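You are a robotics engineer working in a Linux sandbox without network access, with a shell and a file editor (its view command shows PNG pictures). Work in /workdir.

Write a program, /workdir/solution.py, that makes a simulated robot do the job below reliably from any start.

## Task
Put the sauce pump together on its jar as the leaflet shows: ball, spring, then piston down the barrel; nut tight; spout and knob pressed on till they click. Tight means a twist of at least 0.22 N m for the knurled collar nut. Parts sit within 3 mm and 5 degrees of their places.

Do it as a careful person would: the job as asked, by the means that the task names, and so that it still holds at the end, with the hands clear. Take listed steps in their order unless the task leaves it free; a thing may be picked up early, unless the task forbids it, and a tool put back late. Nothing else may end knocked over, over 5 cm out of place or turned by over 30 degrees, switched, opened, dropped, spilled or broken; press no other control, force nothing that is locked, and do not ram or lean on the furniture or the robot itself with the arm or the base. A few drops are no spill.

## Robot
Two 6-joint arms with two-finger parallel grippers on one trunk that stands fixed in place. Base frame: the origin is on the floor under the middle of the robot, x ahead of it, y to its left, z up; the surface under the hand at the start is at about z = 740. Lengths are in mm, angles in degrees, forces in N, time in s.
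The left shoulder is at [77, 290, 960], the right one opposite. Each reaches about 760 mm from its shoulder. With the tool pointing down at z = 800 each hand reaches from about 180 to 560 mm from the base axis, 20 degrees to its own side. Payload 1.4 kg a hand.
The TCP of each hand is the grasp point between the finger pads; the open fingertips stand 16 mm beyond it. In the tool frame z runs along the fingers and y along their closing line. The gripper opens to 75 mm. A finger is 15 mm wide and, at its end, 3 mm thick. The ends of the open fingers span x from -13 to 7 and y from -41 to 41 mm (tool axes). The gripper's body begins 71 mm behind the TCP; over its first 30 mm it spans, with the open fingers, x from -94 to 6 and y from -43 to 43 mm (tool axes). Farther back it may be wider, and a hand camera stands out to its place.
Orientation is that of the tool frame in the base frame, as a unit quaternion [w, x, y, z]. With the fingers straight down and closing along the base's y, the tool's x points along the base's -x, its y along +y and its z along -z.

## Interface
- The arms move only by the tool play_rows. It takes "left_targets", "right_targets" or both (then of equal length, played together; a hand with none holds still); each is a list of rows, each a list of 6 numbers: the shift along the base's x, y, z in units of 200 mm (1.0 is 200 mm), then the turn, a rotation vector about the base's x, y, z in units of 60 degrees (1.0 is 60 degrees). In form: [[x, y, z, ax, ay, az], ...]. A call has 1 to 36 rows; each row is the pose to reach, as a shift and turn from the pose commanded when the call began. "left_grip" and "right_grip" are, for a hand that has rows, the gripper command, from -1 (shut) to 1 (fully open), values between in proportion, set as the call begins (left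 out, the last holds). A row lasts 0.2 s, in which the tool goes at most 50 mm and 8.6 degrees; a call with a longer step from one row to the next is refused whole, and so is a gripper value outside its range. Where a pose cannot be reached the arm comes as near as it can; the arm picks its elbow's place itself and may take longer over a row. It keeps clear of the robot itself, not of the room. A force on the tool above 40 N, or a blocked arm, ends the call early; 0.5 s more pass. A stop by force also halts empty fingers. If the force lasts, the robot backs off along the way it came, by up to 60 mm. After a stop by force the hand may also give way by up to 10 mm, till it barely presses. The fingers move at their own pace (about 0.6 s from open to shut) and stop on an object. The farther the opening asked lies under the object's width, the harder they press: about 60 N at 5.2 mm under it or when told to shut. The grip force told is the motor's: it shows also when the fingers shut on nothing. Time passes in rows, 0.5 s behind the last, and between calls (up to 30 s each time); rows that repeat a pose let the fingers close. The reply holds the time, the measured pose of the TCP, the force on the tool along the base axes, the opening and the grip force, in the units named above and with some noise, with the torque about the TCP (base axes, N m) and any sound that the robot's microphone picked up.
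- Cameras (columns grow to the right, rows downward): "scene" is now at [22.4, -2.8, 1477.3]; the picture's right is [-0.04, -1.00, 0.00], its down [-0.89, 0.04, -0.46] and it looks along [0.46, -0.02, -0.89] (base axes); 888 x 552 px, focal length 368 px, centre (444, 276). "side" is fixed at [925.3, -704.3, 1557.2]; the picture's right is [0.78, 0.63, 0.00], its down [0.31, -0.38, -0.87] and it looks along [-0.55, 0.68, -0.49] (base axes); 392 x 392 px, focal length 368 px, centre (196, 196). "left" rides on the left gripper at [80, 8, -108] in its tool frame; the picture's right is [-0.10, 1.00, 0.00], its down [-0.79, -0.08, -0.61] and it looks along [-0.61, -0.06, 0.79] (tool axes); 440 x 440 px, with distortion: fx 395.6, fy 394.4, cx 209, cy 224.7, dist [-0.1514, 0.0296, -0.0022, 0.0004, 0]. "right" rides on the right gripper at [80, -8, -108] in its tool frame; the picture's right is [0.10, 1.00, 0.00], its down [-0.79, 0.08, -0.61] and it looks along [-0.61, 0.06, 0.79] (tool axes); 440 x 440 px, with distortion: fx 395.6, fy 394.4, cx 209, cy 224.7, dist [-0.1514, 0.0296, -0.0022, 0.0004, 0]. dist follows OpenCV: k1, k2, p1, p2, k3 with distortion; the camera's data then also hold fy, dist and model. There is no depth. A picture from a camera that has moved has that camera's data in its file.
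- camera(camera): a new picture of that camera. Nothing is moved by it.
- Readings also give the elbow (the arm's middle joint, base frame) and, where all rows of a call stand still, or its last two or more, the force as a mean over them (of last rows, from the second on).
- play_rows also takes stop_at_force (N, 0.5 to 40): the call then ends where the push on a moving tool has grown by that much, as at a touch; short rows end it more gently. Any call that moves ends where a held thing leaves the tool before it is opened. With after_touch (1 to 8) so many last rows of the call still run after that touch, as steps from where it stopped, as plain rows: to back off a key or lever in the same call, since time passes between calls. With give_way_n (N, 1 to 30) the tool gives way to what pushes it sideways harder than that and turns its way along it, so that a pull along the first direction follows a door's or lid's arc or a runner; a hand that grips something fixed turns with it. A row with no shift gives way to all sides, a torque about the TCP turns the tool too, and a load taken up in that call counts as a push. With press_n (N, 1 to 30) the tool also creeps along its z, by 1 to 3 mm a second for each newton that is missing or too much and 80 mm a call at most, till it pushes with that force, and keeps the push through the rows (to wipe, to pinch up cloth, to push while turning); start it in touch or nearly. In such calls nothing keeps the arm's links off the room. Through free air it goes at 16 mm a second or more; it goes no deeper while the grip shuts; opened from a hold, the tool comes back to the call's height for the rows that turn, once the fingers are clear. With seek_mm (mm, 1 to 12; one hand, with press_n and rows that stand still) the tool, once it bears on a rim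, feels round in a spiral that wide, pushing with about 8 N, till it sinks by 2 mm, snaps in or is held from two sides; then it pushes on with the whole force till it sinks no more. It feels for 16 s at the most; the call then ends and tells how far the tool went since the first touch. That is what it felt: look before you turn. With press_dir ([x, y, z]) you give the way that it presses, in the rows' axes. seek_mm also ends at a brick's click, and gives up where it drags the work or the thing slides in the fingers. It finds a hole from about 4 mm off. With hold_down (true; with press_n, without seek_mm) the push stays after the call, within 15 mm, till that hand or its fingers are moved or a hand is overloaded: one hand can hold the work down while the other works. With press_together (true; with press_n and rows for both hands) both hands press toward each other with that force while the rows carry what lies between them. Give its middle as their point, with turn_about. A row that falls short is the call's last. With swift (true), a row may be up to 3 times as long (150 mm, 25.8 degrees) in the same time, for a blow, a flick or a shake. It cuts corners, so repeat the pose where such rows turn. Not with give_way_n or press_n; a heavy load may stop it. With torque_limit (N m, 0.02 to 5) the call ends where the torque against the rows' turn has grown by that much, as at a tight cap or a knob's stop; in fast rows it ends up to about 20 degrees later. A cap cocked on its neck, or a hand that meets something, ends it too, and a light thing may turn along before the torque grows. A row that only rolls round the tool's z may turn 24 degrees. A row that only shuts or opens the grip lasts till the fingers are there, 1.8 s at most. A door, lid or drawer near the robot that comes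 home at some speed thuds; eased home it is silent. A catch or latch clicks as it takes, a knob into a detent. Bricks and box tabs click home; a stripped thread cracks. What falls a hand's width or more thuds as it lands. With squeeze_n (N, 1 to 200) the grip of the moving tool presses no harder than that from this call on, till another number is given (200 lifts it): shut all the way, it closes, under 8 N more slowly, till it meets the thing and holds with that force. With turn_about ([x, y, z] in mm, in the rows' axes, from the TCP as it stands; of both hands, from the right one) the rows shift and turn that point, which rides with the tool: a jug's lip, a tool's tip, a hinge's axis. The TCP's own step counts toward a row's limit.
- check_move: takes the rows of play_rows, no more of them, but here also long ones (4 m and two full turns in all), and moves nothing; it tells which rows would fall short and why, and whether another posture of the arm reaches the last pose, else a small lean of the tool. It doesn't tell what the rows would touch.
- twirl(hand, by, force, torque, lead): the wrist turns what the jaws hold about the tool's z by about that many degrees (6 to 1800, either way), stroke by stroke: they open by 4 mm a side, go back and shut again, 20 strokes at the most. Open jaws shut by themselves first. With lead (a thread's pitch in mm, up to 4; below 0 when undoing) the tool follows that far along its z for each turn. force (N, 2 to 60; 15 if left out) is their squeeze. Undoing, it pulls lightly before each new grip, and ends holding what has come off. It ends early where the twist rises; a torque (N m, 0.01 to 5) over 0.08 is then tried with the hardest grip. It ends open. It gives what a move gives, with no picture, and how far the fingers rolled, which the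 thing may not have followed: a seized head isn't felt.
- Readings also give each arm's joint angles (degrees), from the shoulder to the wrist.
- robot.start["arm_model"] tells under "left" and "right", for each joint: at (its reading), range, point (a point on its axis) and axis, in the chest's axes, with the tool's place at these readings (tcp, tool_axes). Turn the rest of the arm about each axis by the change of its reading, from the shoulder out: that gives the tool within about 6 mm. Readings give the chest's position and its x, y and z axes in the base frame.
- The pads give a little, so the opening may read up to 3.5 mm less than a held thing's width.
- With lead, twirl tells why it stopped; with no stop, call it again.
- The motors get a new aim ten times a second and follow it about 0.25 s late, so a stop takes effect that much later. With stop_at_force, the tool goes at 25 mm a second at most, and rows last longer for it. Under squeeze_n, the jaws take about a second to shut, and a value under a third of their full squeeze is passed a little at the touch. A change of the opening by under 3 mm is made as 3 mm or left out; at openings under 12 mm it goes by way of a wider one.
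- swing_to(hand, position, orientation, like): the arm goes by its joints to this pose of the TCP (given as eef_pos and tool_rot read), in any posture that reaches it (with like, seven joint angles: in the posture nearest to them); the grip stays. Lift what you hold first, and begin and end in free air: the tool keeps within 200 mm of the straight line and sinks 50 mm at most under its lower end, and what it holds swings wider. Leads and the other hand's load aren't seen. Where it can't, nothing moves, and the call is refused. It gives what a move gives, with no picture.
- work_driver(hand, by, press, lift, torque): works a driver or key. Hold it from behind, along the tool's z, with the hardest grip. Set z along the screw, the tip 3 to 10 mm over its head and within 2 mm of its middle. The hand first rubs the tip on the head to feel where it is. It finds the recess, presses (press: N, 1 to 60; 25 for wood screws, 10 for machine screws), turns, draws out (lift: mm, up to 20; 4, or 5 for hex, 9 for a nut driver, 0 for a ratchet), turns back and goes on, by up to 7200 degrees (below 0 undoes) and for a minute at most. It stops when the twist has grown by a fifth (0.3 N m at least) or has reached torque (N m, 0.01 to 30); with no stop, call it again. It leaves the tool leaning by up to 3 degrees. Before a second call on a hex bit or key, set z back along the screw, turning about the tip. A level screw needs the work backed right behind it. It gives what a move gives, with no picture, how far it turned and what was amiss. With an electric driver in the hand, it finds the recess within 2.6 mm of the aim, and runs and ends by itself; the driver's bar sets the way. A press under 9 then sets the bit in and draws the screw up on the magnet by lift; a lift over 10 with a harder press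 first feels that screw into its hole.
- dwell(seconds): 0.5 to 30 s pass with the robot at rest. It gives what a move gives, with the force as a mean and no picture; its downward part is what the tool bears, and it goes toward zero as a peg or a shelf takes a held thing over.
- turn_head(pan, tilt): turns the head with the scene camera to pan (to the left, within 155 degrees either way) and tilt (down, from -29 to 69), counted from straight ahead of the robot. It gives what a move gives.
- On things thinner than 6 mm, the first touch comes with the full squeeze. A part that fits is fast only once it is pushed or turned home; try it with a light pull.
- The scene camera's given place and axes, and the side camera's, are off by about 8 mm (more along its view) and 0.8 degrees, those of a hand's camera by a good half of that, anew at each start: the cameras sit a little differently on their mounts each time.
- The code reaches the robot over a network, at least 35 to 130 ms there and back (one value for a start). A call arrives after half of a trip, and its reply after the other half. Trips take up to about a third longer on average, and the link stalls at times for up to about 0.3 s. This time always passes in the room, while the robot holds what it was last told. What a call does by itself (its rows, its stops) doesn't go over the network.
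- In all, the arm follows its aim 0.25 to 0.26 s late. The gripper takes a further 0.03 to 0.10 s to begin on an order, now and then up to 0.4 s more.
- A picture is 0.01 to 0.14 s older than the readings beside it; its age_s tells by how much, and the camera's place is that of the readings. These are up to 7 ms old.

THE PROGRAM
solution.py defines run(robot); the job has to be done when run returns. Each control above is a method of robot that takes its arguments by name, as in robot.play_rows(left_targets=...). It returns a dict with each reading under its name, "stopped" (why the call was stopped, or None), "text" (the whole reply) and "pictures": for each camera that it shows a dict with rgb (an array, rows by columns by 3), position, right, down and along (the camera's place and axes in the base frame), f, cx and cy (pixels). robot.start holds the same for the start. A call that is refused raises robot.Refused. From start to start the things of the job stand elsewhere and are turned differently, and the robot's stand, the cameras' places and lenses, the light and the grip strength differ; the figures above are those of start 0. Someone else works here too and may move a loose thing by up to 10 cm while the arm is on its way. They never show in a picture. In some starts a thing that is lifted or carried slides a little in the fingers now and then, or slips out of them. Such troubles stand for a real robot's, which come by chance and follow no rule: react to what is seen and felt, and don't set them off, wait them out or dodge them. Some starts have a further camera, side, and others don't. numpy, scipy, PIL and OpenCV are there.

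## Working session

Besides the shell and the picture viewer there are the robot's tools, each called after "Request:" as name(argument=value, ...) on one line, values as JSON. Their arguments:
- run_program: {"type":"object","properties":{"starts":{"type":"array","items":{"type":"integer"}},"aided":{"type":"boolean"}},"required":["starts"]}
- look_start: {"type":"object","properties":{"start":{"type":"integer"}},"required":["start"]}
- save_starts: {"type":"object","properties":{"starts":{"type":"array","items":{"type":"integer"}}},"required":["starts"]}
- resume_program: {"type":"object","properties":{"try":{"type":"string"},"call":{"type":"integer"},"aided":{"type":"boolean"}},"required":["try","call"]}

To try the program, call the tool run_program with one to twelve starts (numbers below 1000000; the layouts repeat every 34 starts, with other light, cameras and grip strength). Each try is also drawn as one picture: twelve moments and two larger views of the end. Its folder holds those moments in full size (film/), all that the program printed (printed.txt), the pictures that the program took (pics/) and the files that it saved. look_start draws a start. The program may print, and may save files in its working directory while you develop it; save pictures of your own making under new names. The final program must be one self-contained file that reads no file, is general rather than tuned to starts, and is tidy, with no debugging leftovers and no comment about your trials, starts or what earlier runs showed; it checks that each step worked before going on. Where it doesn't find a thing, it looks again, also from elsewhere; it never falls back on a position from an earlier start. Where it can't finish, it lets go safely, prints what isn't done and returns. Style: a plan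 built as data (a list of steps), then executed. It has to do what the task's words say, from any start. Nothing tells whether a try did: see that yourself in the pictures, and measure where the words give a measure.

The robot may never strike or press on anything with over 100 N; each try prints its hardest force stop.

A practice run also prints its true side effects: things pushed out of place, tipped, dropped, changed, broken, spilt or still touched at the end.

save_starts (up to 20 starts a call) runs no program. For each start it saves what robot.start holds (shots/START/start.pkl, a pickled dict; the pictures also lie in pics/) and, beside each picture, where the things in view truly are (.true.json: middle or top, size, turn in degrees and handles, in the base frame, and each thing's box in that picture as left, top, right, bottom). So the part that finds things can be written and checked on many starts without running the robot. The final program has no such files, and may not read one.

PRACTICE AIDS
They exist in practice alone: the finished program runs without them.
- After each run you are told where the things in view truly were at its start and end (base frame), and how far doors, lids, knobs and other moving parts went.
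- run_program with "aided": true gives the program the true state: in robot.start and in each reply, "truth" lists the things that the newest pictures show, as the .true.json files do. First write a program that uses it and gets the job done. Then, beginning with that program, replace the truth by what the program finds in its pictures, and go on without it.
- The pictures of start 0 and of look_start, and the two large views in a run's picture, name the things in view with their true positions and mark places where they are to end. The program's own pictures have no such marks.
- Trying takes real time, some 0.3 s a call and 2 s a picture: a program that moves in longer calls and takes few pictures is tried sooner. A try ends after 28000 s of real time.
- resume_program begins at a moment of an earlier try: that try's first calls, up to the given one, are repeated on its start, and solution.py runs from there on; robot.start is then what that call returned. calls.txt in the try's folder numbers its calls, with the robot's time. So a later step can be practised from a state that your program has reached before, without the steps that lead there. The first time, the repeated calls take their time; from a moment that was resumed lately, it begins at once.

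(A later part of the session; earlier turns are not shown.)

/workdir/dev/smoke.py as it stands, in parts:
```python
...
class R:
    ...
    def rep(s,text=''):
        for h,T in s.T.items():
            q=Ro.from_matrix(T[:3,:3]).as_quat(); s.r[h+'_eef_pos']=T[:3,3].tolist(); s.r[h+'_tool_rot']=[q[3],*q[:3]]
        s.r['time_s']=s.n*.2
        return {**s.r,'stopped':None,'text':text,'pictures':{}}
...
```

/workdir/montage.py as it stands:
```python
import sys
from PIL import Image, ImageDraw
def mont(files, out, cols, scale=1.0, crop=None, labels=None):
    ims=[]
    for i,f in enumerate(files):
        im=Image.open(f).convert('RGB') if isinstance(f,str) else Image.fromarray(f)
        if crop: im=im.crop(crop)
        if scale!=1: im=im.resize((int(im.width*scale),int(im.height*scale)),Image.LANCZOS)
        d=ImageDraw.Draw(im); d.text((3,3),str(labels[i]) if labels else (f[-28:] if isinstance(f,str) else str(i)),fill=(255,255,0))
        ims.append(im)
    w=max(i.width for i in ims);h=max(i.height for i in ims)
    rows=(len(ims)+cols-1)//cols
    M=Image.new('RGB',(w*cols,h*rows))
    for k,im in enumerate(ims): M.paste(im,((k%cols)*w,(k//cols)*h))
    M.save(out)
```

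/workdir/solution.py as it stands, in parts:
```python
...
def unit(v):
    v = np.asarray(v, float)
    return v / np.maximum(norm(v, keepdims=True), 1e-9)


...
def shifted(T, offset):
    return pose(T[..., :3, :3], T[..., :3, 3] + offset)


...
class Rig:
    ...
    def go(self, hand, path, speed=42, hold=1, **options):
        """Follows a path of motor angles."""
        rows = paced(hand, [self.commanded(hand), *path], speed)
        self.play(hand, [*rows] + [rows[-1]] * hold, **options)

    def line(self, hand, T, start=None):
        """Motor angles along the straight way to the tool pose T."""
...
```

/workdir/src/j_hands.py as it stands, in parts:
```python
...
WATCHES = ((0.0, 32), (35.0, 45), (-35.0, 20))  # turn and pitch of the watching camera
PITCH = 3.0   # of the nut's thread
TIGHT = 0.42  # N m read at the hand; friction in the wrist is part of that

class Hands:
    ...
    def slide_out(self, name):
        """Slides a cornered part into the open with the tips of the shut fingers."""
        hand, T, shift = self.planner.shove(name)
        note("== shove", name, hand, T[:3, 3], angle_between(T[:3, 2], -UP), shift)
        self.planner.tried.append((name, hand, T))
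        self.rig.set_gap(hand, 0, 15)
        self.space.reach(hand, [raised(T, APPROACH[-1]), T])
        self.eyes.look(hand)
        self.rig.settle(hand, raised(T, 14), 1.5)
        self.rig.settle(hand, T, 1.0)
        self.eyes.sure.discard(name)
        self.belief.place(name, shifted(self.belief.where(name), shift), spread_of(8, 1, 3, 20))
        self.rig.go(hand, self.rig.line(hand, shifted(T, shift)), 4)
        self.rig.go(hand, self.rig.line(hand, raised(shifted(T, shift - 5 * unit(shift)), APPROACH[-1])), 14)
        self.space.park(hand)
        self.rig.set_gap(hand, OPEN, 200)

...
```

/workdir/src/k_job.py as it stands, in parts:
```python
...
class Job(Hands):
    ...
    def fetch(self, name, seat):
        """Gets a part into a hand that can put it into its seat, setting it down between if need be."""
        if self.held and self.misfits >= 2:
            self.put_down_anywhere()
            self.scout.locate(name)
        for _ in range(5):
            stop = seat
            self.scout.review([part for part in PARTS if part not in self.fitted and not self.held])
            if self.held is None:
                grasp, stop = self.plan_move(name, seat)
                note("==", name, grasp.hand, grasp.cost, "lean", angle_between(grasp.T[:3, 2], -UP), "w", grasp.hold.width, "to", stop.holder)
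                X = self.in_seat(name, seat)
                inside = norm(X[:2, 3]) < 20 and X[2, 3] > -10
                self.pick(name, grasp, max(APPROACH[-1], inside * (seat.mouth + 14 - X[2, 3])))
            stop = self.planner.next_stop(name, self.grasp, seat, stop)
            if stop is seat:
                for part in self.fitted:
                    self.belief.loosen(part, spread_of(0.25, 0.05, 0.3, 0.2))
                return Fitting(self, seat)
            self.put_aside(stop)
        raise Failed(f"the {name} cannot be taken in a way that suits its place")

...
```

Request:
run_program(starts=[344,353,356,372], aided=true)

```text
start 344: the program ran to its end; ended at 828 s after 473 calls; force stops 0; side effects: none; picture: runs/047_start344/film.png
truly, at the start (base frame, mm): sauce pump jar middle [465.0, 185.0, 810.0], turned 0.0 degrees; pump lid middle [510.0, 396.0, 766.0], turned 153.0 degrees; pump barrel middle [267.0, 243.0, 805.0], turned -125.0 degrees; steel valve ball middle [310.0, 312.0, 772.0], turned -89.0 degrees; pump spring middle [377.0, 509.0, 782.0], turned -80.0 degrees; pump piston middle [255.0, 28.0, 793.0], turned -8.0 degrees; yellow guide bush middle [264.0, 128.0, 762.0], turned 46.0 degrees; knurled collar nut middle [384.0, -278.0, 763.0], turned -81.0 degrees; pump spout middle [450.0, -170.0, 779.0], turned -69.0 degrees; brown pump knob middle [269.0, -201.0, 760.0], turned 47.0 degrees; green pump board middle [393.0, 154.0, 759.0], turned -89.0 degrees
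truly, at the end (base frame, mm): sauce pump jar middle [465.0, 185.0, 810.0], turned 0.0 degrees; pump lid middle [465.0, 185.0, 878.0], turned 180.0 degrees; pump barrel middle [465.0, 186.0, 849.0], turned -131.0 degrees; steel valve ball middle [465.0, 186.0, 805.0], turned -175.0 degrees; pump piston middle [278.0, 3.0, 793.0], turned -4.0 degrees; yellow guide bush middle [264.0, 128.0, 762.0], turned 46.0 degrees; knurled collar nut middle [384.0, -279.0, 763.0], turned -81.0 degrees; pump spout middle [450.0, -170.0, 779.0], turned -69.0 degrees; brown pump knob middle [288.0, -188.0, 760.0], turned 43.0 degrees; green pump board middle [393.0, 154.0, 759.0], turned -89.0 degrees; sauce pump leaflet middle [773.0, 431.0, 873.0], turned -87.0 degrees
lay the lid on the jar: INJECTED misfit
lay the lid on the jar: the left arm was stopped: stopped in row 5 (left hand): the held thing left the tool; the commanded pose is now the measured one
hang the barrel in the lid: INJECTED misfit
put the ball down the barrel: INJECTED misfit
put the ball down the barrel: the ball was not found
stopped early

start 353: the program ran to its end; ended at 1511 s after 898 calls; force stops 0; side effects: pump ball on the floor; picture: runs/047_start353/film.png
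truly, at the start (base frame, mm): sauce pump jar middle [357.0, 45.0, 810.0], turned -112.0 degrees; pump lid middle [421.0, 435.0, 766.0], turned -174.0 degrees; pump barrel middle [536.0, 13.0, 805.0], turned 152.0 degrees; steel valve ball middle [335.0, 254.0, 772.0], turned -93.0 degrees; pump spring middle [540.0, 204.0, 782.0], turned 107.0 degrees; pump piston middle [205.0, 146.0, 748.0], turned 94.0 degrees; yellow guide bush middle [377.0, -82.0, 762.0], turned 14.0 degrees; knurled collar nut middle [264.0, -337.0, 762.0], turned -160.0 degrees; pump spout middle [441.0, -237.0, 779.0], turned -73.0 degrees; brown pump knob middle [246.0, -168.0, 760.0], turned -36.0 degrees; green pump board middle [407.0, 90.0, 759.0], turned -93.0 degrees
truly, at the end (base frame, mm): sauce pump jar middle [357.0, 45.0, 810.0], turned -112.0 degrees; pump lid middle [357.0, 45.0, 878.0], turned 68.0 degrees; pump barrel middle [357.0, 44.0, 849.0], turned 178.0 degrees; pump spring middle [540.0, 204.0, 782.0], turned 107.0 degrees; pump piston middle [208.0, 155.0, 748.0], turned 97.0 degrees; yellow guide bush middle [377.0, -82.0, 762.0], turned 14.0 degrees; knurled collar nut middle [264.0, -337.0, 762.0], turned -160.0 degrees; pump spout middle [441.0, -237.0, 779.0], turned -73.0 degrees; brown pump knob middle [265.0, -188.0, 760.0], turned -33.0 degrees
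lay the lid on the jar: INJECTED misfit
hang the barrel in the lid: INJECTED misfit
put the ball down the barrel: INJECTED misfit
put the ball down the barrel: the ball was not found
put the ball down the barrel: the fingers did not close on the ball
put the ball down the barrel: the ball was not found
put the ball down the barrel: the fingers did not close on the ball
put the ball down the barrel: the ball was not found
put the ball down the barrel: the fingers did not close on the ball
put the ball down the barrel: the ball was not found
put the ball down the barrel: the fingers did not close on the ball
put the ball down the barrel: the ball was not found
not done: from put the ball down the barrel

start 356: the program ran to its end; ended at 1096 s after 603 calls; force stops 0; side effects: none; picture: runs/047_start356/film.png
truly, at the start (base frame, mm): sauce pump jar middle [450.0, 18.0, 810.0], turned 169.0 degrees; pump lid middle [427.0, 454.0, 766.0], turned -126.0 degrees; pump barrel middle [379.0, 257.0, 805.0], turned -109.0 degrees; steel valve ball middle [312.0, 270.0, 772.0], turned -90.0 degrees; pump spring middle [513.0, 292.0, 782.0], turned 153.0 degrees; pump piston middle [601.0, -14.0, 749.0], turned 82.0 degrees; yellow guide bush middle [257.0, 223.0, 762.0], turned 18.0 degrees; knurled collar nut middle [274.0, -235.0, 765.0], turned 31.0 degrees; pump spout middle [440.0, -215.0, 779.0], turned -70.0 degrees; brown pump knob middle [305.0, -320.0, 756.0], turned 13.0 degrees; green pump board middle [391.0, 110.0, 759.0], turned -90.0 degrees
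truly, at the end (base frame, mm): sauce pump jar middle [450.0, 18.0, 810.0], turned 169.0 degrees; pump lid middle [450.0, 18.0, 878.0], turned 168.0 degrees; pump barrel middle [451.0, 18.0, 849.0], turned -139.0 degrees; steel valve ball middle [451.0, 18.0, 805.0], turned -128.0 degrees; pump spring middle [513.0, 292.0, 782.0], turned 153.0 degrees; pump piston middle [596.0, -41.0, 749.0], turned 36.0 degrees; yellow guide bush middle [257.0, 223.0, 762.0], turned 18.0 degrees; knurled collar nut middle [275.0, -233.0, 765.0], turned 31.0 degrees; pump spout middle [440.0, -215.0, 779.0], turned -70.0 degrees; brown pump knob middle [257.0, -325.0, 756.0], turned -21.0 degrees; green pump board middle [391.0, 110.0, 759.0], turned -90.0 degrees
lay the lid on the jar: INJECTED misfit
hang the barrel in the lid: INJECTED misfit
put the ball down the barrel: INJECTED misfit
put the ball down the barrel: the fingers did not close on the ball
put the ball down the barrel: no grasp takes the ball to its place
put the ball down the barrel: the ball was not found
stopped early

start 372: the program ran to its end; ended at 1034 s after 483 calls; force stops 0; side effects: none; picture: runs/047_start372/film.png
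truly, at the start (base frame, mm): sauce pump jar middle [476.0, 50.0, 810.0], turned -177.0 degrees; pump lid middle [449.0, 468.0, 766.0], turned 124.0 degrees; pump barrel middle [505.0, 296.0, 805.0], turned 147.0 degrees; steel valve ball middle [315.0, 260.0, 772.0], turned -90.0 degrees; pump spring middle [366.0, 352.0, 782.0], turned -69.0 degrees; pump piston middle [611.0, 184.0, 749.0], turned -93.0 degrees; yellow guide bush middle [231.0, 200.0, 756.0], turned 159.0 degrees; knurled collar nut middle [372.0, -141.0, 765.0], turned 160.0 degrees; pump spout middle [446.0, -224.0, 779.0], turned -70.0 degrees; brown pump knob middle [265.0, -331.0, 756.0], turned 123.0 degrees; green pump board middle [395.0, 100.0, 759.0], turned -90.0 degrees; sauce pump leaflet middle [670.0, 422.0, 873.0], turned -91.0 degrees
truly, at the end (base frame, mm): sauce pump jar middle [476.0, 50.0, 810.0], turned -177.0 degrees; pump lid middle [476.0, 50.0, 878.0], turned 4.0 degrees; pump barrel middle [475.0, 50.0, 849.0], turned 121.0 degrees; steel valve ball middle [475.0, 50.0, 805.0], turned -64.0 degrees; pump spring middle [366.0, 352.0, 782.0], turned -69.0 degrees; pump piston middle [604.0, 184.0, 749.0], turned -92.0 degrees; yellow guide bush middle [231.0, 200.0, 756.0], turned 160.0 degrees; knurled collar nut middle [356.0, -121.0, 765.0], turned 160.0 degrees; pump spout middle [446.0, -224.0, 779.0], turned -70.0 degrees; brown pump knob middle [265.0, -331.0, 756.0], turned 123.0 degrees; green pump board middle [395.0, 100.0, 759.0], turned -90.0 degrees; sauce pump leaflet middle [670.0, 422.0, 873.0], turned -91.0 degrees
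lay the lid on the jar: INJECTED misfit
hang the barrel in the lid: INJECTED misfit
put the ball down the barrel: INJECTED misfit
stopped early
```

```bash
cd /workdir && for r in 047_start353 047_start356; do awk '/STEP 3/{f=1} f' runs/$r/log.txt | grep -E 'PRINT|sure|==|set down|REPLY|gap' | cut -c1-150 | head -12; done; grep -hE 'shove|PROBE' runs/047_*/log.txt | cut -c1-130; grep -h REPLY runs/047_*/log.txt | grep -v 'heard' | cut -c1-140 | head
```

```text
[304] == ball left 0.38 lean 0.0 w 15 to barrel
[317] gap 14.0 8.6
[332] PRINT put the ball down the barrel: INJECTED misfit
[339] set down [1.  0.6 3.8 0.1 0.1 0. ] [ 0.2 -0.1 -0.1]
[341] REPLY play_rows None heard: thud
[441] PRINT put the ball down the barrel: the ball was not found
[451] sure ball [333.9 256.1 772.1] 1.06
[451] == ball left 0.49 lean 0.0 w 15 to barrel
[459] gap 0.0 33.8
[459] PRINT put the ball down the barrel: the fingers did not close on the ball
[555] PRINT put the ball down the barrel: the ball was not found
[565] sure ball [334.  256.3 772.1] 0.98
[337] == ball left 1.08 lean 20.0 w 15 to barrel
[350] gap 13.8 11.0
[358] PRINT put the ball down the barrel: INJECTED misfit
[368] set down [ 0.7 -0.2  2.3  0.2 -0.2  0.2] [ 0.2 -0.5  0.5]
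[373] sure ball [316.6 268.8 771.7] 2.34
[401] sure ball [317.5 263.2 757.5] 0.0
[402] == ball left 2.79 lean 15.0 w 15 to barrel
[411] gap 19.1 8.6
[411] PRINT put the ball down the barrel: the fingers did not close on the ball
[447] sure ball [314.7 273.1 757.5] 0.0
[447] PRINT put the ball down the barrel: no grasp takes the ball to its place
[565] PRINT put the ball down the barrel: the ball was not found
[47] == shove piston left [230.9  57.7 769.1] 48.0 [ 28.3 -28.3   0. ]
[67] == shove knob left [ 243.6 -219.   771.3] 20.0 [28.3 28.3  0. ]
[87] PROBE nut the nut can be neither taken nor slid to where it could be
[60] == shove piston left [221.9 109.6 759.7] 0.0 [ 7.7 18.5  0. ]
[82] == shove knob left [ 217.1 -151.3  769.9] 0.0 [ 28.3 -28.3   0. ]
[102] PROBE nut the nut can be neither taken nor slid to where it could be
[89] == shove piston left [627.2   4.7 757.8] 35.0 [ -0. -80.   0.]
[119] == shove knob right [ 336.  -315.8  760.5] 20.0 [-55.4 -23.    0. ]
[140] == shove nut right [ 228.4 -281.4  770.5] 0.0 [14.1 14.1  0. ]
[167] == shove piston left [661.  188.6 759.5] 35.0 [-15.   0.   0.]
[194] PROBE knob the knob can be neither taken nor slid to where it could be
[194] == shove nut right [ 394.6 -178.2  770.5] 0.0 [-28.3  28.3   0. ]
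```

```bash
cd /workdir && cat > /tmp/e.py <<'E'
exec(open('/workdir/dev/ed.py').read())
rep('src/k_job.py','''        if self.held and self.misfits >= 2:
''','''        if self.held and self.misfits >= 2 and name != "ball":  # it may be held the wrong way round
''')
rep('src/j_hands.py','''        self.rig.go(hand, self.rig.line(hand, shifted(T, shift)), 4)
''','''        self.rig.go(hand, self.rig.line(hand, shifted(T, shift + LAG * unit(shift))), 4)
''')
rep('src/j_hands.py','''PITCH = 3.0   # of the nut's thread
''','''LAG = 7.0     # of the soft arm behind its command
PITCH = 3.0   # of the nut's thread
''')
E
python3 /tmp/e.py; python3 final.py; cp solution.py v/cand_048.py; ./build.sh dev/hooks.py dev/p15.py; python3 dev/smoke.py 5 $PWD/runs/032_start175/cp01_*.pkl 2>&1 | tail -1
```

```text
3185 lines; longest 116
The pump is together.
```

Request:
run_program(starts=[341,345,349,351,358,360,362,366,369,371,375,379], aided=true)

```text
start 341: the program ran to its end; ended at 1307 s after 709 calls; force stops 0; side effects: none; picture: runs/048_start341/film.png
truly, at the start (base frame, mm): sauce pump jar middle [494.0, 118.0, 810.0], turned -20.0 degrees; pump lid middle [382.0, 474.0, 766.0], turned 40.0 degrees; pump barrel middle [531.0, 254.0, 805.0], turned -53.0 degrees; steel valve ball middle [309.0, 260.0, 772.0], turned -87.0 degrees; pump spring middle [280.0, 64.0, 782.0], turned 38.0 degrees; pump piston middle [371.0, 225.0, 793.0], turned -99.0 degrees; yellow guide bush middle [278.0, -59.0, 762.0], turned 31.0 degrees; knurled collar nut middle [291.0, -289.0, 765.0], turned 108.0 degrees; pump spout middle [462.0, -218.0, 779.0], turned -67.0 degrees; brown pump knob middle [510.0, -284.0, 760.0], turned -28.0 degrees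; green pump board middle [397.0, 104.0, 759.0], turned -87.0 degrees
truly, at the end (base frame, mm): sauce pump jar middle [494.0, 118.0, 810.0], turned -20.0 degrees; pump lid middle [494.0, 118.0, 878.0], turned -21.0 degrees; pump barrel middle [494.0, 118.0, 849.0], turned -70.0 degrees; pump spring middle [494.0, 118.0, 850.0], turned 62.0 degrees; pump piston middle [493.0, 118.0, 925.0], turned -115.0 degrees; yellow guide bush middle [494.0, 118.0, 910.0], turned -81.0 degrees; knurled collar nut middle [494.0, 118.0, 898.0], turned 142.0 degrees; pump spout middle [479.0, 78.0, 971.0], turned -20.0 degrees; brown pump knob middle [493.0, 118.0, 993.0], turned 49.0 degrees
lay the lid on the jar: INJECTED drop
put the ball down the barrel: INJECTED drop
put the ball down the barrel: no grasp takes the ball to its place
slide the bush down the rod: INJECTED drop
press the knob on: INJECTED drop
The pump is together.

start 345: the program ran to its end; ended at 1235 s after 652 calls; force stops 0; side effects: none; picture: runs/048_start345/film.png
truly, at the start (base frame, mm): sauce pump jar middle [389.0, -40.0, 810.0], turned 166.0 degrees; pump lid middle [374.0, 419.0, 766.0], turned 102.0 degrees; pump barrel middle [482.0, 311.0, 805.0], turned -101.0 degrees; steel valve ball middle [266.0, 215.0, 772.0], turned -91.0 degrees; pump spring middle [480.0, 209.0, 782.0], turned 176.0 degrees; pump piston middle [531.0, 171.0, 776.0], turned 16.0 degrees; yellow guide bush middle [181.0, 36.0, 756.0], turned 1.0 degrees; knurled collar nut middle [198.0, -275.0, 765.0], turned 180.0 degrees; pump spout middle [391.0, -271.0, 779.0], turned -71.0 degrees; brown pump knob middle [279.0, -342.0, 760.0], turned -147.0 degrees; green pump board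 middle [344.0, 54.0, 759.0], turned -91.0 degrees
truly, at the end (base frame, mm): sauce pump jar middle [389.0, -40.0, 810.0], turned 166.0 degrees; pump lid middle [389.0, -40.0, 878.0], turned -15.0 degrees; pump barrel middle [390.0, -39.0, 849.0], turned -145.0 degrees; pump spring middle [389.0, -39.0, 850.0], turned 135.0 degrees; pump piston middle [390.0, -40.0, 925.0], turned -25.0 degrees; yellow guide bush middle [390.0, -40.0, 910.0], turned 43.0 degrees; knurled collar nut middle [389.0, -40.0, 898.0], turned 76.0 degrees; pump spout middle [400.0, 1.0, 971.0], turned 166.0 degrees; brown pump knob middle [390.0, -40.0, 993.0], turned -100.0 degrees
lay the lid on the jar: INJECTED drop
put the ball down the barrel: INJECTED drop
slide the bush down the rod: INJECTED drop
press the knob on: INJECTED drop
The pump is together.

start 349: the program ran to its end; ended at 1364 s after 724 calls; force stops 0; side effects: none; picture: runs/048_start349/film.png
truly, at the start (base frame, mm): sauce pump jar middle [385.0, 70.0, 810.0], turned 15.0 degrees; pump lid middle [538.0, 381.0, 766.0], turned -155.0 degrees; pump barrel middle [323.0, 206.0, 805.0], turned 97.0 degrees; steel valve ball middle [376.0, 251.0, 772.0], turned -91.0 degrees; pump spring middle [274.0, 306.0, 751.0], turned -95.0 degrees; pump piston middle [596.0, 49.0, 793.0], turned -106.0 degrees; yellow guide bush middle [382.0, -96.0, 762.0], turned 80.0 degrees; knurled collar nut middle [346.0, -181.0, 765.0], turned -162.0 degrees; pump spout middle [500.0, -235.0, 779.0], turned -71.0 degrees; brown pump knob middle [383.0, -336.0, 758.0], turned -25.0 degrees; green pump board middle [454.0, 90.0, 759.0], turned -91.0 degrees
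truly, at the end (base frame, mm): sauce pump jar middle [386.0, 70.0, 810.0], turned 15.0 degrees; pump lid middle [386.0, 70.0, 878.0], turned -166.0 degrees; pump barrel middle [385.0, 69.0, 849.0], turned 82.0 degrees; pump piston middle [385.0, 69.0, 925.0], turned -123.0 degrees; yellow guide bush middle [385.0, 69.0, 910.0], turned 139.0 degrees; knurled collar nut middle [386.0, 70.0, 898.0], turned 140.0 degrees; pump spout middle [396.0, 29.0, 971.0], turned 15.0 degrees; brown pump knob middle [385.0, 69.0, 993.0], turned -174.0 degrees
put the spring down the barrel: INJECTED drop
slide the bush down the rod: INJECTED drop
set the nut on the lid's neck: INJECTED drop
press the spout on, over the label: INJECTED drop
press the knob on: the knob is not where it was
press the knob on: INJECTED drop
The pump is together.

start 351: the program ran to its end; ended at 1259 s after 749 calls; force stops 0; side effects: none; picture: runs/048_start351/film.png
truly, at the start (base frame, mm): sauce pump jar middle [356.0, 7.0, 810.0], turned -31.0 degrees; pump lid middle [516.0, 405.0, 766.0], turned -99.0 degrees; pump barrel middle [666.0, 113.0, 758.0], turned 105.0 degrees; steel valve ball middle [370.0, 161.0, 772.0], turned -87.0 degrees; pump spring middle [541.0, 267.0, 782.0], turned 2.0 degrees; pump piston middle [586.0, -82.0, 793.0], turned 133.0 degrees; yellow guide bush middle [485.0, -151.0, 762.0], turned -49.0 degrees; knurled collar nut middle [398.0, -243.0, 765.0], turned -87.0 degrees; pump spout middle [528.0, -315.0, 779.0], turned -67.0 degrees; brown pump knob middle [407.0, -424.0, 758.0], turned -175.0 degrees; green pump board middle [459.0, 6.0, 759.0], turned -87.0 degrees
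truly, at the end (base frame, mm): sauce pump jar middle [356.0, 7.0, 810.0], turned -31.0 degrees; pump lid middle [356.0, 8.0, 878.0], turned 149.0 degrees; pump barrel middle [356.0, 8.0, 849.0], turned 131.0 degrees; pump spring middle [541.0, 267.0, 782.0], turned 2.0 degrees; pump piston middle [586.0, -82.0, 793.0], turned 133.0 degrees; yellow guide bush middle [485.0, -151.0, 762.0], turned -49.0 degrees; knurled collar nut middle [398.0, -243.0, 765.0], turned -87.0 degrees; pump spout middle [528.0, -315.0, 779.0], turned -67.0 degrees; brown pump knob middle [407.0, -424.0, 758.0], turned -175.0 degrees
lay the lid on the jar: INJECTED drop
put the ball down the barrel: INJECTED drop
put the ball down the barrel: the ball was not found
put the ball down the barrel: the fingers did not close on the ball
put the ball down the barrel: the ball was not found
put the ball down the barrel: the fingers did not close on the ball
put the ball down the barrel: the ball was not found
put the ball down the barrel: the fingers did not close on the ball
put the ball down the barrel: the ball was not found
put the ball down the barrel: the fingers did not close on the ball
CRASH

start 358: the program ran to its end; ended at 2530 s after 1055 calls; force stops 0; side effects: none; picture: runs/048_start358/film.png
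truly, at the start (base frame, mm): sauce pump jar middle [403.0, -87.0, 810.0], turned -120.0 degrees; pump lid middle [478.0, 227.0, 766.0], turned -87.0 degrees; pump barrel middle [587.0, 295.0, 805.0], turned -118.0 degrees; steel valve ball middle [405.0, 71.0, 772.0], turned -87.0 degrees; pump spring middle [681.0, 78.0, 751.0], turned -86.0 degrees; pump piston middle [712.0, -271.0, 749.0], turned 76.0 degrees; yellow guide bush middle [473.0, -263.0, 762.0], turned 151.0 degrees; knurled collar nut middle [370.0, -370.0, 765.0], turned -66.0 degrees; pump spout middle [559.0, -406.0, 779.0], turned -67.0 degrees; brown pump knob middle [535.0, -328.0, 760.0], turned 49.0 degrees
truly, at the end (base frame, mm): sauce pump jar middle [403.0, -87.0, 810.0], turned -120.0 degrees; pump lid middle [403.0, -87.0, 878.0], turned -121.0 degrees; pump barrel middle [403.0, -86.0, 849.0], turned 38.0 degrees; pump piston middle [404.0, -86.0, 925.0], turned -168.0 degrees; yellow guide bush middle [404.0, -86.0, 910.0], turned -179.0 degrees; knurled collar nut middle [403.0, -87.0, 898.0], turned -36.0 degrees; pump spout middle [367.0, -65.0, 971.0], turned -120.0 degrees; brown pump knob middle [404.0, -86.0, 993.0], turned 80.0 degrees
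hang the barrel in the lid: INJECTED drop
hang the barrel in the lid: the barrel was not found
hang the barrel in the lid: the barrel was not found
put the spring down the barrel: the spring is not where it was
put the piston down the barrel: INJECTED drop
set the nut on the lid's neck: INJECTED drop
press the spout on, over the label: INJECTED drop
The pump is together.

start 360: the program ran to its end; ended at 1408 s after 755 calls; force stops 0; side effects: none; picture: runs/048_start360/film.png
truly, at the start (base frame, mm): sauce pump jar middle [342.0, 60.0, 810.0], turned -180.0 degrees; pump lid middle [513.0, 328.0, 766.0], turned -58.0 degrees; pump barrel middle [534.0, -33.0, 805.0], turned -109.0 degrees; steel valve ball middle [315.0, 210.0, 772.0], turned -90.0 degrees; pump spring middle [257.0, 375.0, 782.0], turned -125.0 degrees; pump piston middle [535.0, 115.0, 793.0], turned -90.0 degrees; yellow guide bush middle [413.0, -169.0, 762.0], turned 97.0 degrees; knurled collar nut middle [265.0, -266.0, 765.0], turned -158.0 degrees; pump spout middle [446.0, -274.0, 779.0], turned -70.0 degrees; brown pump knob middle [382.0, -380.0, 757.0], turned -28.0 degrees; green pump board middle [395.0, 50.0, 759.0], turned -90.0 degrees
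truly, at the end (base frame, mm): sauce pump jar middle [342.0, 60.0, 810.0], turned 180.0 degrees; pump lid middle [342.0, 60.0, 878.0], turned 179.0 degrees; pump barrel middle [341.0, 60.0, 849.0], turned -91.0 degrees; pump spring middle [341.0, 60.0, 850.0], turned 168.0 degrees; pump piston middle [341.0, 60.0, 925.0], turned -112.0 degrees; yellow guide bush middle [341.0, 60.0, 910.0], turned 70.0 degrees; knurled collar nut middle [342.0, 60.0, 898.0], turned -177.0 degrees; pump spout middle [341.0, 102.0, 971.0], turned -180.0 degrees; brown pump knob middle [341.0, 60.0, 993.0], turned 4.0 degrees
lay the lid on the jar: INJECTED drop
put the ball down the barrel: INJECTED drop
slide the bush down the rod: INJECTED drop
press the knob on: INJECTED drop
The pump is together.

start 362: the program ran to its end; ended at 1475 s after 758 calls; force stops 0; side effects: none; picture: runs/048_start362/film.png
truly, at the start (base frame, mm): sauce pump jar middle [473.0, 42.0, 810.0], turned 16.0 degrees; pump lid middle [552.0, 354.0, 766.0], turned 149.0 degrees; pump barrel middle [670.0, -193.0, 758.0], turned 83.0 degrees; steel valve ball middle [380.0, 156.0, 772.0], turned -92.0 degrees; pump spring middle [432.0, 152.0, 782.0], turned -165.0 degrees; pump piston middle [599.0, 123.0, 793.0], turned 5.0 degrees; yellow guide bush middle [297.0, 120.0, 757.0], turned 105.0 degrees; knurled collar nut middle [386.0, -258.0, 765.0], turned -12.0 degrees; pump spout middle [495.0, -332.0, 779.0], turned -72.0 degrees; brown pump knob middle [306.0, -350.0, 760.0], turned -165.0 degrees; green pump board middle [455.0, -6.0, 759.0], turned -92.0 degrees
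truly, at the end (base frame, mm): sauce pump jar middle [473.0, 42.0, 810.0], turned 16.0 degrees; pump lid middle [473.0, 42.0, 878.0], turned -165.0 degrees; pump barrel middle [474.0, 42.0, 849.0], turned 113.0 degrees; pump piston middle [474.0, 42.0, 925.0], turned -10.0 degrees; yellow guide bush middle [474.0, 42.0, 910.0], turned 140.0 degrees; knurled collar nut middle [473.0, 42.0, 898.0], turned 15.0 degrees; pump spout middle [486.0, 2.0, 971.0], turned 16.0 degrees; brown pump knob middle [474.0, 42.0, 993.0], turned -95.0 degrees
put the spring down the barrel: INJECTED drop
slide the bush down the rod: INJECTED drop
set the nut on the lid's neck: INJECTED drop
press the spout on, over the label: INJECTED drop
press the spout on, over the label: the spout is not where it was
press the knob on: INJECTED drop
The pump is together.

start 366: the program ran to its end; ended at 1454 s after 729 calls; force stops 0; side effects: none; picture: runs/048_start366/film.png
truly, at the start (base frame, mm): sauce pump jar middle [305.0, 153.0, 810.0], turned 4.0 degrees; pump lid middle [480.0, 408.0, 766.0], turned -177.0 degrees; pump barrel middle [616.0, 30.0, 759.0], turned 103.0 degrees; steel valve ball middle [318.0, 282.0, 772.0], turned -91.0 degrees; pump spring middle [437.0, 516.0, 782.0], turned 120.0 degrees; pump piston middle [259.0, -28.0, 793.0], turned 36.0 degrees; yellow guide bush middle [536.0, -91.0, 762.0], turned 10.0 degrees; knurled collar nut middle [265.0, -160.0, 765.0], turned 62.0 degrees; pump spout middle [444.0, -204.0, 779.0], turned -71.0 degrees; brown pump knob middle [296.0, -244.0, 760.0], turned -164.0 degrees; green pump board middle [396.0, 121.0, 759.0], turned -91.0 degrees
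truly, at the end (base frame, mm): sauce pump jar middle [305.0, 153.0, 810.0], turned 3.0 degrees; pump lid middle [305.0, 153.0, 878.0], turned -177.0 degrees; pump barrel middle [304.0, 153.0, 849.0], turned 63.0 degrees; pump piston middle [303.0, 153.0, 925.0], turned 58.0 degrees; yellow guide bush middle [304.0, 153.0, 910.0], turned 65.0 degrees; knurled collar nut middle [305.0, 153.0, 898.0], turned 178.0 degrees; pump spout middle [306.0, 111.0, 971.0], turned 4.0 degrees; brown pump knob middle [303.0, 153.0, 993.0], turned -139.0 degrees
put the spring down the barrel: INJECTED drop
slide the bush down the rod: INJECTED drop
set the nut on the lid's neck: INJECTED drop
press the spout on, over the label: INJECTED drop
press the knob on: INJECTED drop
The pump is together.

start 369: the program ran to its end; ended at 1625 s after 829 calls; force stops 0; side effects: none; picture: runs/048_start369/film.png
truly, at the start (base frame, mm): sauce pump jar middle [386.0, 19.0, 810.0], turned 38.0 degrees; pump lid middle [452.0, 335.0, 766.0], turned 60.0 degrees; pump barrel middle [203.0, 188.0, 805.0], turned 140.0 degrees; steel valve ball middle [268.0, 230.0, 772.0], turned -89.0 degrees; pump spring middle [200.0, 82.0, 782.0], turned 15.0 degrees; pump piston middle [495.0, 105.0, 793.0], turned -71.0 degrees; yellow guide bush middle [320.0, 223.0, 762.0], turned 93.0 degrees; knurled collar nut middle [233.0, -211.0, 765.0], turned -61.0 degrees; pump spout middle [403.0, -253.0, 779.0], turned -69.0 degrees; brown pump knob middle [451.0, -320.0, 760.0], turned 96.0 degrees; green pump board middle [349.0, 71.0, 759.0], turned -89.0 degrees
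truly, at the end (base frame, mm): sauce pump jar middle [385.0, 19.0, 810.0], turned 38.0 degrees; pump lid middle [386.0, 19.0, 878.0], turned 37.0 degrees; pump barrel middle [385.0, 19.0, 849.0], turned 132.0 degrees; pump piston middle [386.0, 19.0, 925.0], turned -121.0 degrees; yellow guide bush middle [385.0, 19.0, 910.0], turned -72.0 degrees; knurled collar nut middle [386.0, 19.0, 898.0], turned 20.0 degrees; pump spout middle [411.0, -14.0, 971.0], turned 37.0 degrees; brown pump knob middle [386.0, 19.0, 993.0], turned 165.0 degrees
lay the lid on the jar: INJECTED drop
put the ball down the barrel: INJECTED drop
put the piston down the barrel: the piston is not where it was
slide the bush down the rod: INJECTED drop
slide the bush down the rod: the bush is not where it was
slide the bush down the rod: the fingers did not close on the bush
press the knob on: INJECTED drop
The pump is together.

start 371: the program ran to its end; ended at 2376 s after 983 calls; force stops 0; side effects: none; picture: runs/048_start371/film.png
truly, at the start (base frame, mm): sauce pump jar middle [356.0, -47.0, 810.0], turned -66.0 degrees; pump lid middle [506.0, 276.0, 766.0], turned 51.0 degrees; pump barrel middle [278.0, 206.0, 805.0], turned 120.0 degrees; steel valve ball middle [327.0, 147.0, 772.0], turned -89.0 degrees; pump spring middle [353.0, 272.0, 782.0], turned -16.0 degrees; pump piston middle [510.0, -130.0, 793.0], turned 165.0 degrees; yellow guide bush middle [394.0, 149.0, 762.0], turned -81.0 degrees; knurled collar nut middle [348.0, -298.0, 765.0], turned -77.0 degrees; pump spout middle [467.0, -335.0, 779.0], turned -69.0 degrees; brown pump knob middle [420.0, -241.0, 760.0], turned -16.0 degrees; green pump board middle [410.0, -11.0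, 759.0], turned -89.0 degrees
truly, at the end (base frame, mm): sauce pump jar middle [356.0, -47.0, 810.0], turned -66.0 degrees; pump lid middle [356.0, -46.0, 878.0], turned -67.0 degrees; pump barrel middle [356.0, -46.0, 849.0], turned 36.0 degrees; pump spring middle [356.0, -46.0, 850.0], turned -65.0 degrees; pump piston middle [355.0, -47.0, 925.0], turned -145.0 degrees; yellow guide bush middle [356.0, -47.0, 910.0], turned -105.0 degrees; knurled collar nut middle [356.0, -46.0, 898.0], turned 19.0 degrees; pump spout middle [317.0, -64.0, 971.0], turned -66.0 degrees; brown pump knob middle [355.0, -47.0, 993.0], turned 8.0 degrees
hang the barrel in the lid: INJECTED drop
hang the barrel in the lid: the right arm was stopped: out of reach
put the piston down the barrel: INJECTED drop
set the nut on the lid's neck: INJECTED drop
press the spout on, over the label: INJECTED drop
press the spout on, over the label: the spout was not found
The pump is together.

start 375: the program ran to its end; ended at 1532 s after 799 calls; force stops 0; side effects: none; picture: runs/048_start375/film.png
truly, at the start (base frame, mm): sauce pump jar middle [494.0, 118.0, 810.0], turned -20.0 degrees; pump lid middle [382.0, 474.0, 766.0], turned 40.0 degrees; pump barrel middle [531.0, 254.0, 805.0], turned -53.0 degrees; steel valve ball middle [309.0, 260.0, 772.0], turned -87.0 degrees; pump spring middle [280.0, 64.0, 782.0], turned 38.0 degrees; pump piston middle [371.0, 225.0, 793.0], turned -99.0 degrees; yellow guide bush middle [278.0, -59.0, 762.0], turned 31.0 degrees; knurled collar nut middle [291.0, -289.0, 765.0], turned 108.0 degrees; pump spout middle [462.0, -218.0, 779.0], turned -67.0 degrees; brown pump knob middle [510.0, -284.0,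 760.0], turned -28.0 degrees; green pump board middle [397.0, 104.0, 759.0], turned -87.0 degrees
truly, at the end (base frame, mm): sauce pump jar middle [494.0, 118.0, 810.0], turned -20.0 degrees; pump lid middle [494.0, 118.0, 878.0], turned -21.0 degrees; pump barrel middle [493.0, 118.0, 849.0], turned -80.0 degrees; pump piston middle [493.0, 118.0, 925.0], turned -114.0 degrees; yellow guide bush middle [494.0, 118.0, 910.0], turned 59.0 degrees; knurled collar nut middle [494.0, 118.0, 898.0], turned 144.0 degrees; pump spout middle [478.0, 79.0, 971.0], turned -20.0 degrees; brown pump knob middle [577.0, -148.0, 750.0], turned -163.0 degrees
lay the lid on the jar: INJECTED drop
put the ball down the barrel: INJECTED drop
put the ball down the barrel: no grasp takes the ball to its place
put the ball down the barrel: no grasp takes the ball to its place
slide the bush down the rod: INJECTED drop
press the knob on: INJECTED drop
press the knob on: no grasp takes the knob to its place
press the knob on: the knob can be neither taken nor slid to where it could be
press the knob on: the knob can be neither taken nor slid to where it could be
press the knob on: the knob can be neither taken nor slid to where it could be
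press the knob on: the knob can be neither taken nor slid to where it could be
press the knob on: the knob can be neither taken nor slid to where it could be
press the knob on: the knob can be neither taken nor slid to where it could be
press the knob on: the knob can be neither taken nor slid to where it could be
press the knob on: the knob can be neither taken nor slid to where it could be
not done: from press the knob on

start 379: the program ran to its end; ended at 1203 s after 648 calls; force stops 0; side effects: none; picture: runs/048_start379/film.png
truly, at the start (base frame, mm): sauce pump jar middle [389.0, -40.0, 810.0], turned 166.0 degrees; pump lid middle [374.0, 419.0, 766.0], turned 102.0 degrees; pump barrel middle [482.0, 311.0, 805.0], turned -101.0 degrees; steel valve ball middle [266.0, 215.0, 772.0], turned -91.0 degrees; pump spring middle [480.0, 209.0, 782.0], turned 176.0 degrees; pump piston middle [531.0, 171.0, 776.0], turned 16.0 degrees; yellow guide bush middle [181.0, 36.0, 756.0], turned 1.0 degrees; knurled collar nut middle [198.0, -275.0, 765.0], turned 180.0 degrees; pump spout middle [391.0, -271.0, 779.0], turned -71.0 degrees; brown pump knob middle [279.0, -342.0, 760.0], turned -147.0 degrees; green pump board middle [344.0, 54.0, 759.0], turned -91.0 degrees
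truly, at the end (base frame, mm): sauce pump jar middle [389.0, -40.0, 810.0], turned 166.0 degrees; pump lid middle [389.0, -40.0, 878.0], turned -15.0 degrees; pump barrel middle [389.0, -40.0, 849.0], turned -144.0 degrees; pump spring middle [389.0, -40.0, 850.0], turned 143.0 degrees; pump piston middle [389.0, -41.0, 925.0], turned -24.0 degrees; yellow guide bush middle [389.0, -40.0, 910.0], turned 25.0 degrees; knurled collar nut middle [389.0, -40.0, 898.0], turned 78.0 degrees; pump spout middle [399.0, 0.0, 971.0], turned 166.0 degrees; brown pump knob middle [389.0, -41.0, 993.0], turned -131.0 degrees
lay the lid on the jar: INJECTED drop
put the ball down the barrel: INJECTED drop
slide the bush down the rod: INJECTED drop
press the knob on: the knob is not where it was
press the knob on: INJECTED drop
The pump is together.
```

```bash
cd /workdir; grep -A0 -E 'watchdog' runs/048_start351/log.txt | tail -1; grep -E 'DROPPED ball|REPLY.*heard' runs/048_start351/log.txt | cut -c1-120 | head; grep -E 'find ball' runs/048_start351/log.txt | awk '$4>0.6' | cut -c1-90 | head -14; echo; awk '/STEP 10/{f=1} f' runs/048_start375/log.txt | grep -E 'PRINT|sure|==|TRUTH|DROP|find' | cut -c1-150 | head -12; echo; awk '/STEP 2/{f=1} /STEP 3/{f=0} f' runs/048_start358/log.txt | grep -E 'PRINT|sure|==|TRUTH|DROP|find' | awk '!/find/ || $4>0.55' | cut -c1-150 | head -30
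```

```text
RuntimeError: watchdog
[207] REPLY play_rows None heard: thud
[207] DROPPED ball from [374.2 155.6 858.3]
[209] REPLY play_rows None heard: thud
[290] find ball 0.66 (array([ 421.8, -261.6,  750. ]), 0)
[357] find ball 0.61 (array([ 485.4, -135.5,  750. ]), 0)
[473] find ball 0.61 (array([ 486.1, -135.5,  750. ]), 0)
[707] find ball 0.62 (array([ 483.7, -136. ,  750. ]), 0)

[632] TRUTH knob [510.0, -284.0, 760.0] [750.0, 770.0] yaw -28.0 tilt 0 belief [ 513.2 -283.4  759.8] 749.99 89.95 0.0
[632] == knob right 3.59 lean 52.0 w 35.8 to spout
[650] DROPPED knob from [ 574.7 -148.3  854.8]
[650] PRINT press the knob on: INJECTED drop
[660] find knob 0.84 (array([ 574.3, -145.7,  756.8]), 23)
[664] find knob 0.73 (array([ 580.2, -144.7,  745.4]), 18)
[667] find knob 0.77 (array([ 569.9, -143.2,  771.3]), 173)
[670] sure knob [ 578.5 -147.6  752.7] 175.23
[670] TRUTH knob [577.0, -148.0, 750.0] [740.0, 760.0] yaw -163.0 tilt 180 belief [ 578.5 -147.6  752.7] 762.44 90.17 175.23
[670] PRINT press the knob on: no grasp takes the knob to its place
[678] find knob 0.84 (array([ 574.1, -145.5,  756.8]), 23)
[682] find knob 0.74 (array([ 578.5, -147.7,  761.1]), 174)

[113] TRUTH barrel [587.0, 295.0, 805.0] [750.0, 860.0] yaw -118.0 tilt 0 belief [583.9 299.8 804.9] 750.06 90.02 0.03
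[113] == barrel left 2.41 lean 35.0 w 42 to lid
[131] DROPPED barrel from [533.7  70.5 861.3]
[131] PRINT hang the barrel in the lid: INJECTED drop
[140] find barrel 0.80 (array([557.8,  73. , 750. ]), 0)
[286] PRINT hang the barrel in the lid: the barrel was not found
[293] find barrel 0.79 (array([557.4,  72.8, 750. ]), 0)
[389] find barrel 0.57 (array([768.5, -18.8, 763.7]), 92)
[402] PRINT hang the barrel in the lid: the barrel was not found
[410] find barrel 0.79 (array([558.2,  73. , 750. ]), 0)
[496] find barrel 0.74 (array([612.5,  62.5, 762.5]), 91)
[500] sure barrel [629.2 120.3 764.3] 91.28
[500] TRUTH barrel [630.0, 116.0, 766.0] [741.0, 790.0] yaw 162.0 tilt 90 belief [629.2 120.3 764.3] 765.49 251.1 91.28
[500] == barrel left 4.12 lean 88.0 w 32 to None
[523] sure barrel [379.  254.3 768.6] 86.95
[524] TRUTH barrel [381.0, 250.0, 769.0] [742.0, 795.0] yaw 1.0 tilt 87 belief [379.2 254.3 768.6] 765.72 92.27 86.99
[524] == barrel left 4.01 lean 88.0 w 42 to lid
[558] TRUTH barrel [402.0, -87.0, 849.0] [794.0, 904.0] yaw 40.0 tilt 0 belief [401.8 -83.1 849.4] 794.57 156.26 0.65
```

```bash
cd /workdir && awk '/STEP 9/{f=1} /STEP 10/{f=0} f' runs/048_start371/log.txt | grep -E 'PRINT|sure|==|TRUTH|DROP|find' | awk '!/find/ || $4>0.5' | cut -c1-150 | head -24; grep -B6 -A2 'out of reach' runs/048_start371/log.txt | grep -v 'pic ' | cut -c1-260 | head -14; ls runs/048_start351/o*scene.jpg | tail -3
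```

```text
[557] TRUTH spout [467.0, -335.0, 779.0] [758.0, 799.0] yaw -69.0 tilt 0 belief [ 469.7 -336.   780. ] 762.98 -69.07 1.23
[557] == spout right 0.55 lean 20.0 w 25.7 to piston
[573] DROPPED spout from [ 475.  -185.7  889.5]
[573] PRINT press the spout on, over the label: INJECTED drop
[591] find spout 0.89 (array([ 475.1, -183. ,  753.9]), 0)
[594] find spout 0.76 (array([ 475.4, -186.1,  753.9]), 0)
[597] find spout 0.85 (array([ 473.9, -183.1,  753.9]), 0)
[600] find spout 0.74 (array([ 474.9, -187.1,  753.9]), 0)
[603] find spout 0.85 (array([ 474. , -183.2,  753.9]), 0)
[606] find spout 0.76 (array([ 474.8, -187.2,  753.9]), 0)
[610] find spout 0.71 (array([ 475.3, -186.5,  753.9]), 0)
[613] find spout 0.83 (array([ 473.9, -183.3,  753.9]), 0)
[616] find spout 0.75 (array([ 474.7, -187.1,  753.9]), 0)
[619] find spout 0.84 (array([ 473.8, -183.3,  753.9]), 0)
[622] find spout 0.75 (array([ 474.6, -187.2,  753.9]), 0)
[625] find spout 0.83 (array([ 473.7, -183.2,  753.9]), 0)
[636] find spout 0.81 (array([ 475. , -185.8,  753.9]), 0)
[639] find spout 0.83 (array([ 473.8, -183.4,  753.9]), 0)
[642] find spout 0.77 (array([ 474.5, -187.2,  753.9]), 0)
[645] find spout 0.84 (array([ 473.8, -183.5,  753.9]), 0)
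[648] find spout 0.77 (array([ 474.6, -187.2,  753.9]), 0)
[651] find spout 0.83 (array([ 473.8, -183.5,  753.9]), 0)
[654] find spout 0.82 (array([ 474.7, -186.9,  753.9]), 0)
[657] find spout 0.85 (array([ 473.7, -183.4,  753.9]), 0)
[135] sure barrel [275.2  21.  764.2] 91.78
[135] TRUTH barrel [271.0, 22.0, 766.0] [735.0, 796.0] yaw -105.0 tilt 91 belief [275.2  21.  764.2] 765.88 -15.86 91.78
[135] == barrel right 2.71 lean 76.0 w 32 to None
[146] REPLY play_rows None right hand out of reach, approached as far as the arm can: row 3 (row 3: the arm would meet the robot's body; short by 7.0 mm and 1.0 degrees)
[146] TRACE 
[146] PRINT hang the barrel in the lid: the right arm was stopped: out of reach
runs/048_start351/o183_scene.jpg
runs/048_start351/o184_scene.jpg
runs/048_start351/o185_scene.jpg
```

```bash
cd /workdir && ls runs/048_start375/cp10* runs/048_start371/cp09* runs/048_start358/cp02* runs/048_start351/cp03*; grep -E '^\[(59[1-9]|60[0-3])\]' runs/048_start371/log.txt | grep -E 'spout' | cut -c1-120; grep -E 'TRUTH spout|sure spout' runs/048_start371/log.txt | cut -c1-140;  grep -E '^\[(14[0-9]|15[0-9])\]' runs/048_start358/log.txt | grep -E 'barrel|pic' | cut -c1-110; ls runs/048_start351/film | tail -2
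```

```text
runs/048_start351/cp03_188.pkl
runs/048_start351/cp03_211.pkl
runs/048_start358/cp02_112.pkl
runs/048_start358/cp02_135.pkl
runs/048_start371/cp09_556.pkl
runs/048_start371/cp09_577.pkl
runs/048_start375/cp10_631.pkl
runs/048_start375/cp10_654.pkl
[591] find spout 0.89 (array([ 475.1, -183. ,  753.9]), 0)
[591] pic 141 scene spout 0.89/1
[594] pic 142 right !spout 0.77/33
[594] find spout 0.76 (array([ 475.4, -186.1,  753.9]), 0)
[594] pic 142 right spout 0.79/1
[597] pic 143 right !spout 0.81/89
[597] find spout 0.85 (array([ 473.9, -183.1,  753.9]), 0)
[597] pic 143 right spout 0.86/3
[600] pic 144 right !spout 0.75/79
[600] find spout 0.74 (array([ 474.9, -187.1,  753.9]), 0)
[600] pic 144 right spout 0.73/2
[603] pic 145 right !spout 0.81/77
[603] find spout 0.85 (array([ 474. , -183.2,  753.9]), 0)
[603] pic 145 right spout 0.86/2
[20] sure spout [ 469.7 -336.2  779.1] 0.43
[46] TRUTH spout [467.0, -335.0, 779.0] [758.0, 799.0] yaw -69.0 tilt 0 belief [ 469.9 -335.7  779.1] 762.48 -69.04 0.74
[557] TRUTH spout [467.0, -335.0, 779.0] [758.0, 799.0] yaw -69.0 tilt 0 belief [ 469.7 -336.   780. ] 762.98 -69.07 1.23
[903] sure spout [ 436.  -200.3  770. ] 0.04
[903] TRUTH spout [435.0, -199.0, 768.0] [746.0, 790.0] yaw -68.0 tilt 2 belief [ 436.  -200.3  770. ] 753.86 -69.91 0.04
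[940] TRUTH spout [317.0, -64.0, 971.0] [951.0, 991.0] yaw -66.0 tilt 0 belief [320.8 -64.2 973.2] 954.67 -66.65 3.34
[140] pic 39 scene jar 0.86/2 lid 0.91/0 board 0.93/1 nut 0.84/1 ring 0.66/1 bush 0.86/1 spout 0.83/0 piston 0
[140] find barrel 0.80 (array([557.8,  73. , 750. ]), 0)
[140] pic 39 scene barrel 0.85/0
[144] pic 40 left board 0.87/0 ring 0.64/1 spring 0.76/7
[144] pic 40 left !barrel 0.15/5
[144] find barrel 0.11 (array([541.6, -61.8, 759.1]), 47)
[148] pic 41 left board 0.79/0 ring 0.63/0 !spring 0.42/2
[148] pic 41 left !barrel 0.45/4
[148] find barrel 0.19 (array([750.8, 122.5, 748.7]), 45)
[153] pic 42 left board 0.82/0 ring 0.72/0 piston 0.68/0 tee 0.85/0 spring 0.72/9 ball 0.83/6
[153] find barrel 0.32 (array([530.5,  27.4, 750. ]), 0)
10_1149s.png
11_1259s.png
```

```bash
cd /workdir && python3 - <<'E'
from montage import mont
import cv2,glob
d='runs/048_start358/'
im=cv2.imread(d+'o039_scene.jpg'); h,w=im.shape[:2]; cv2.imwrite('v/f0.png',cv2.resize(im[250:690,560:1000],(880,880)))
e=cv2.imread('runs/048_start351/o185_scene.jpg'); cv2.imwrite('v/f1.png',cv2.resize(e[100:980,300:1500],(1200,880)))
mont(['v/f0.png',d+'o040_left.jpg',d+'o041_left.jpg',d+'o042_left.jpg'],'v/a.png',4,.5)
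E
```

```text
(no output)
```

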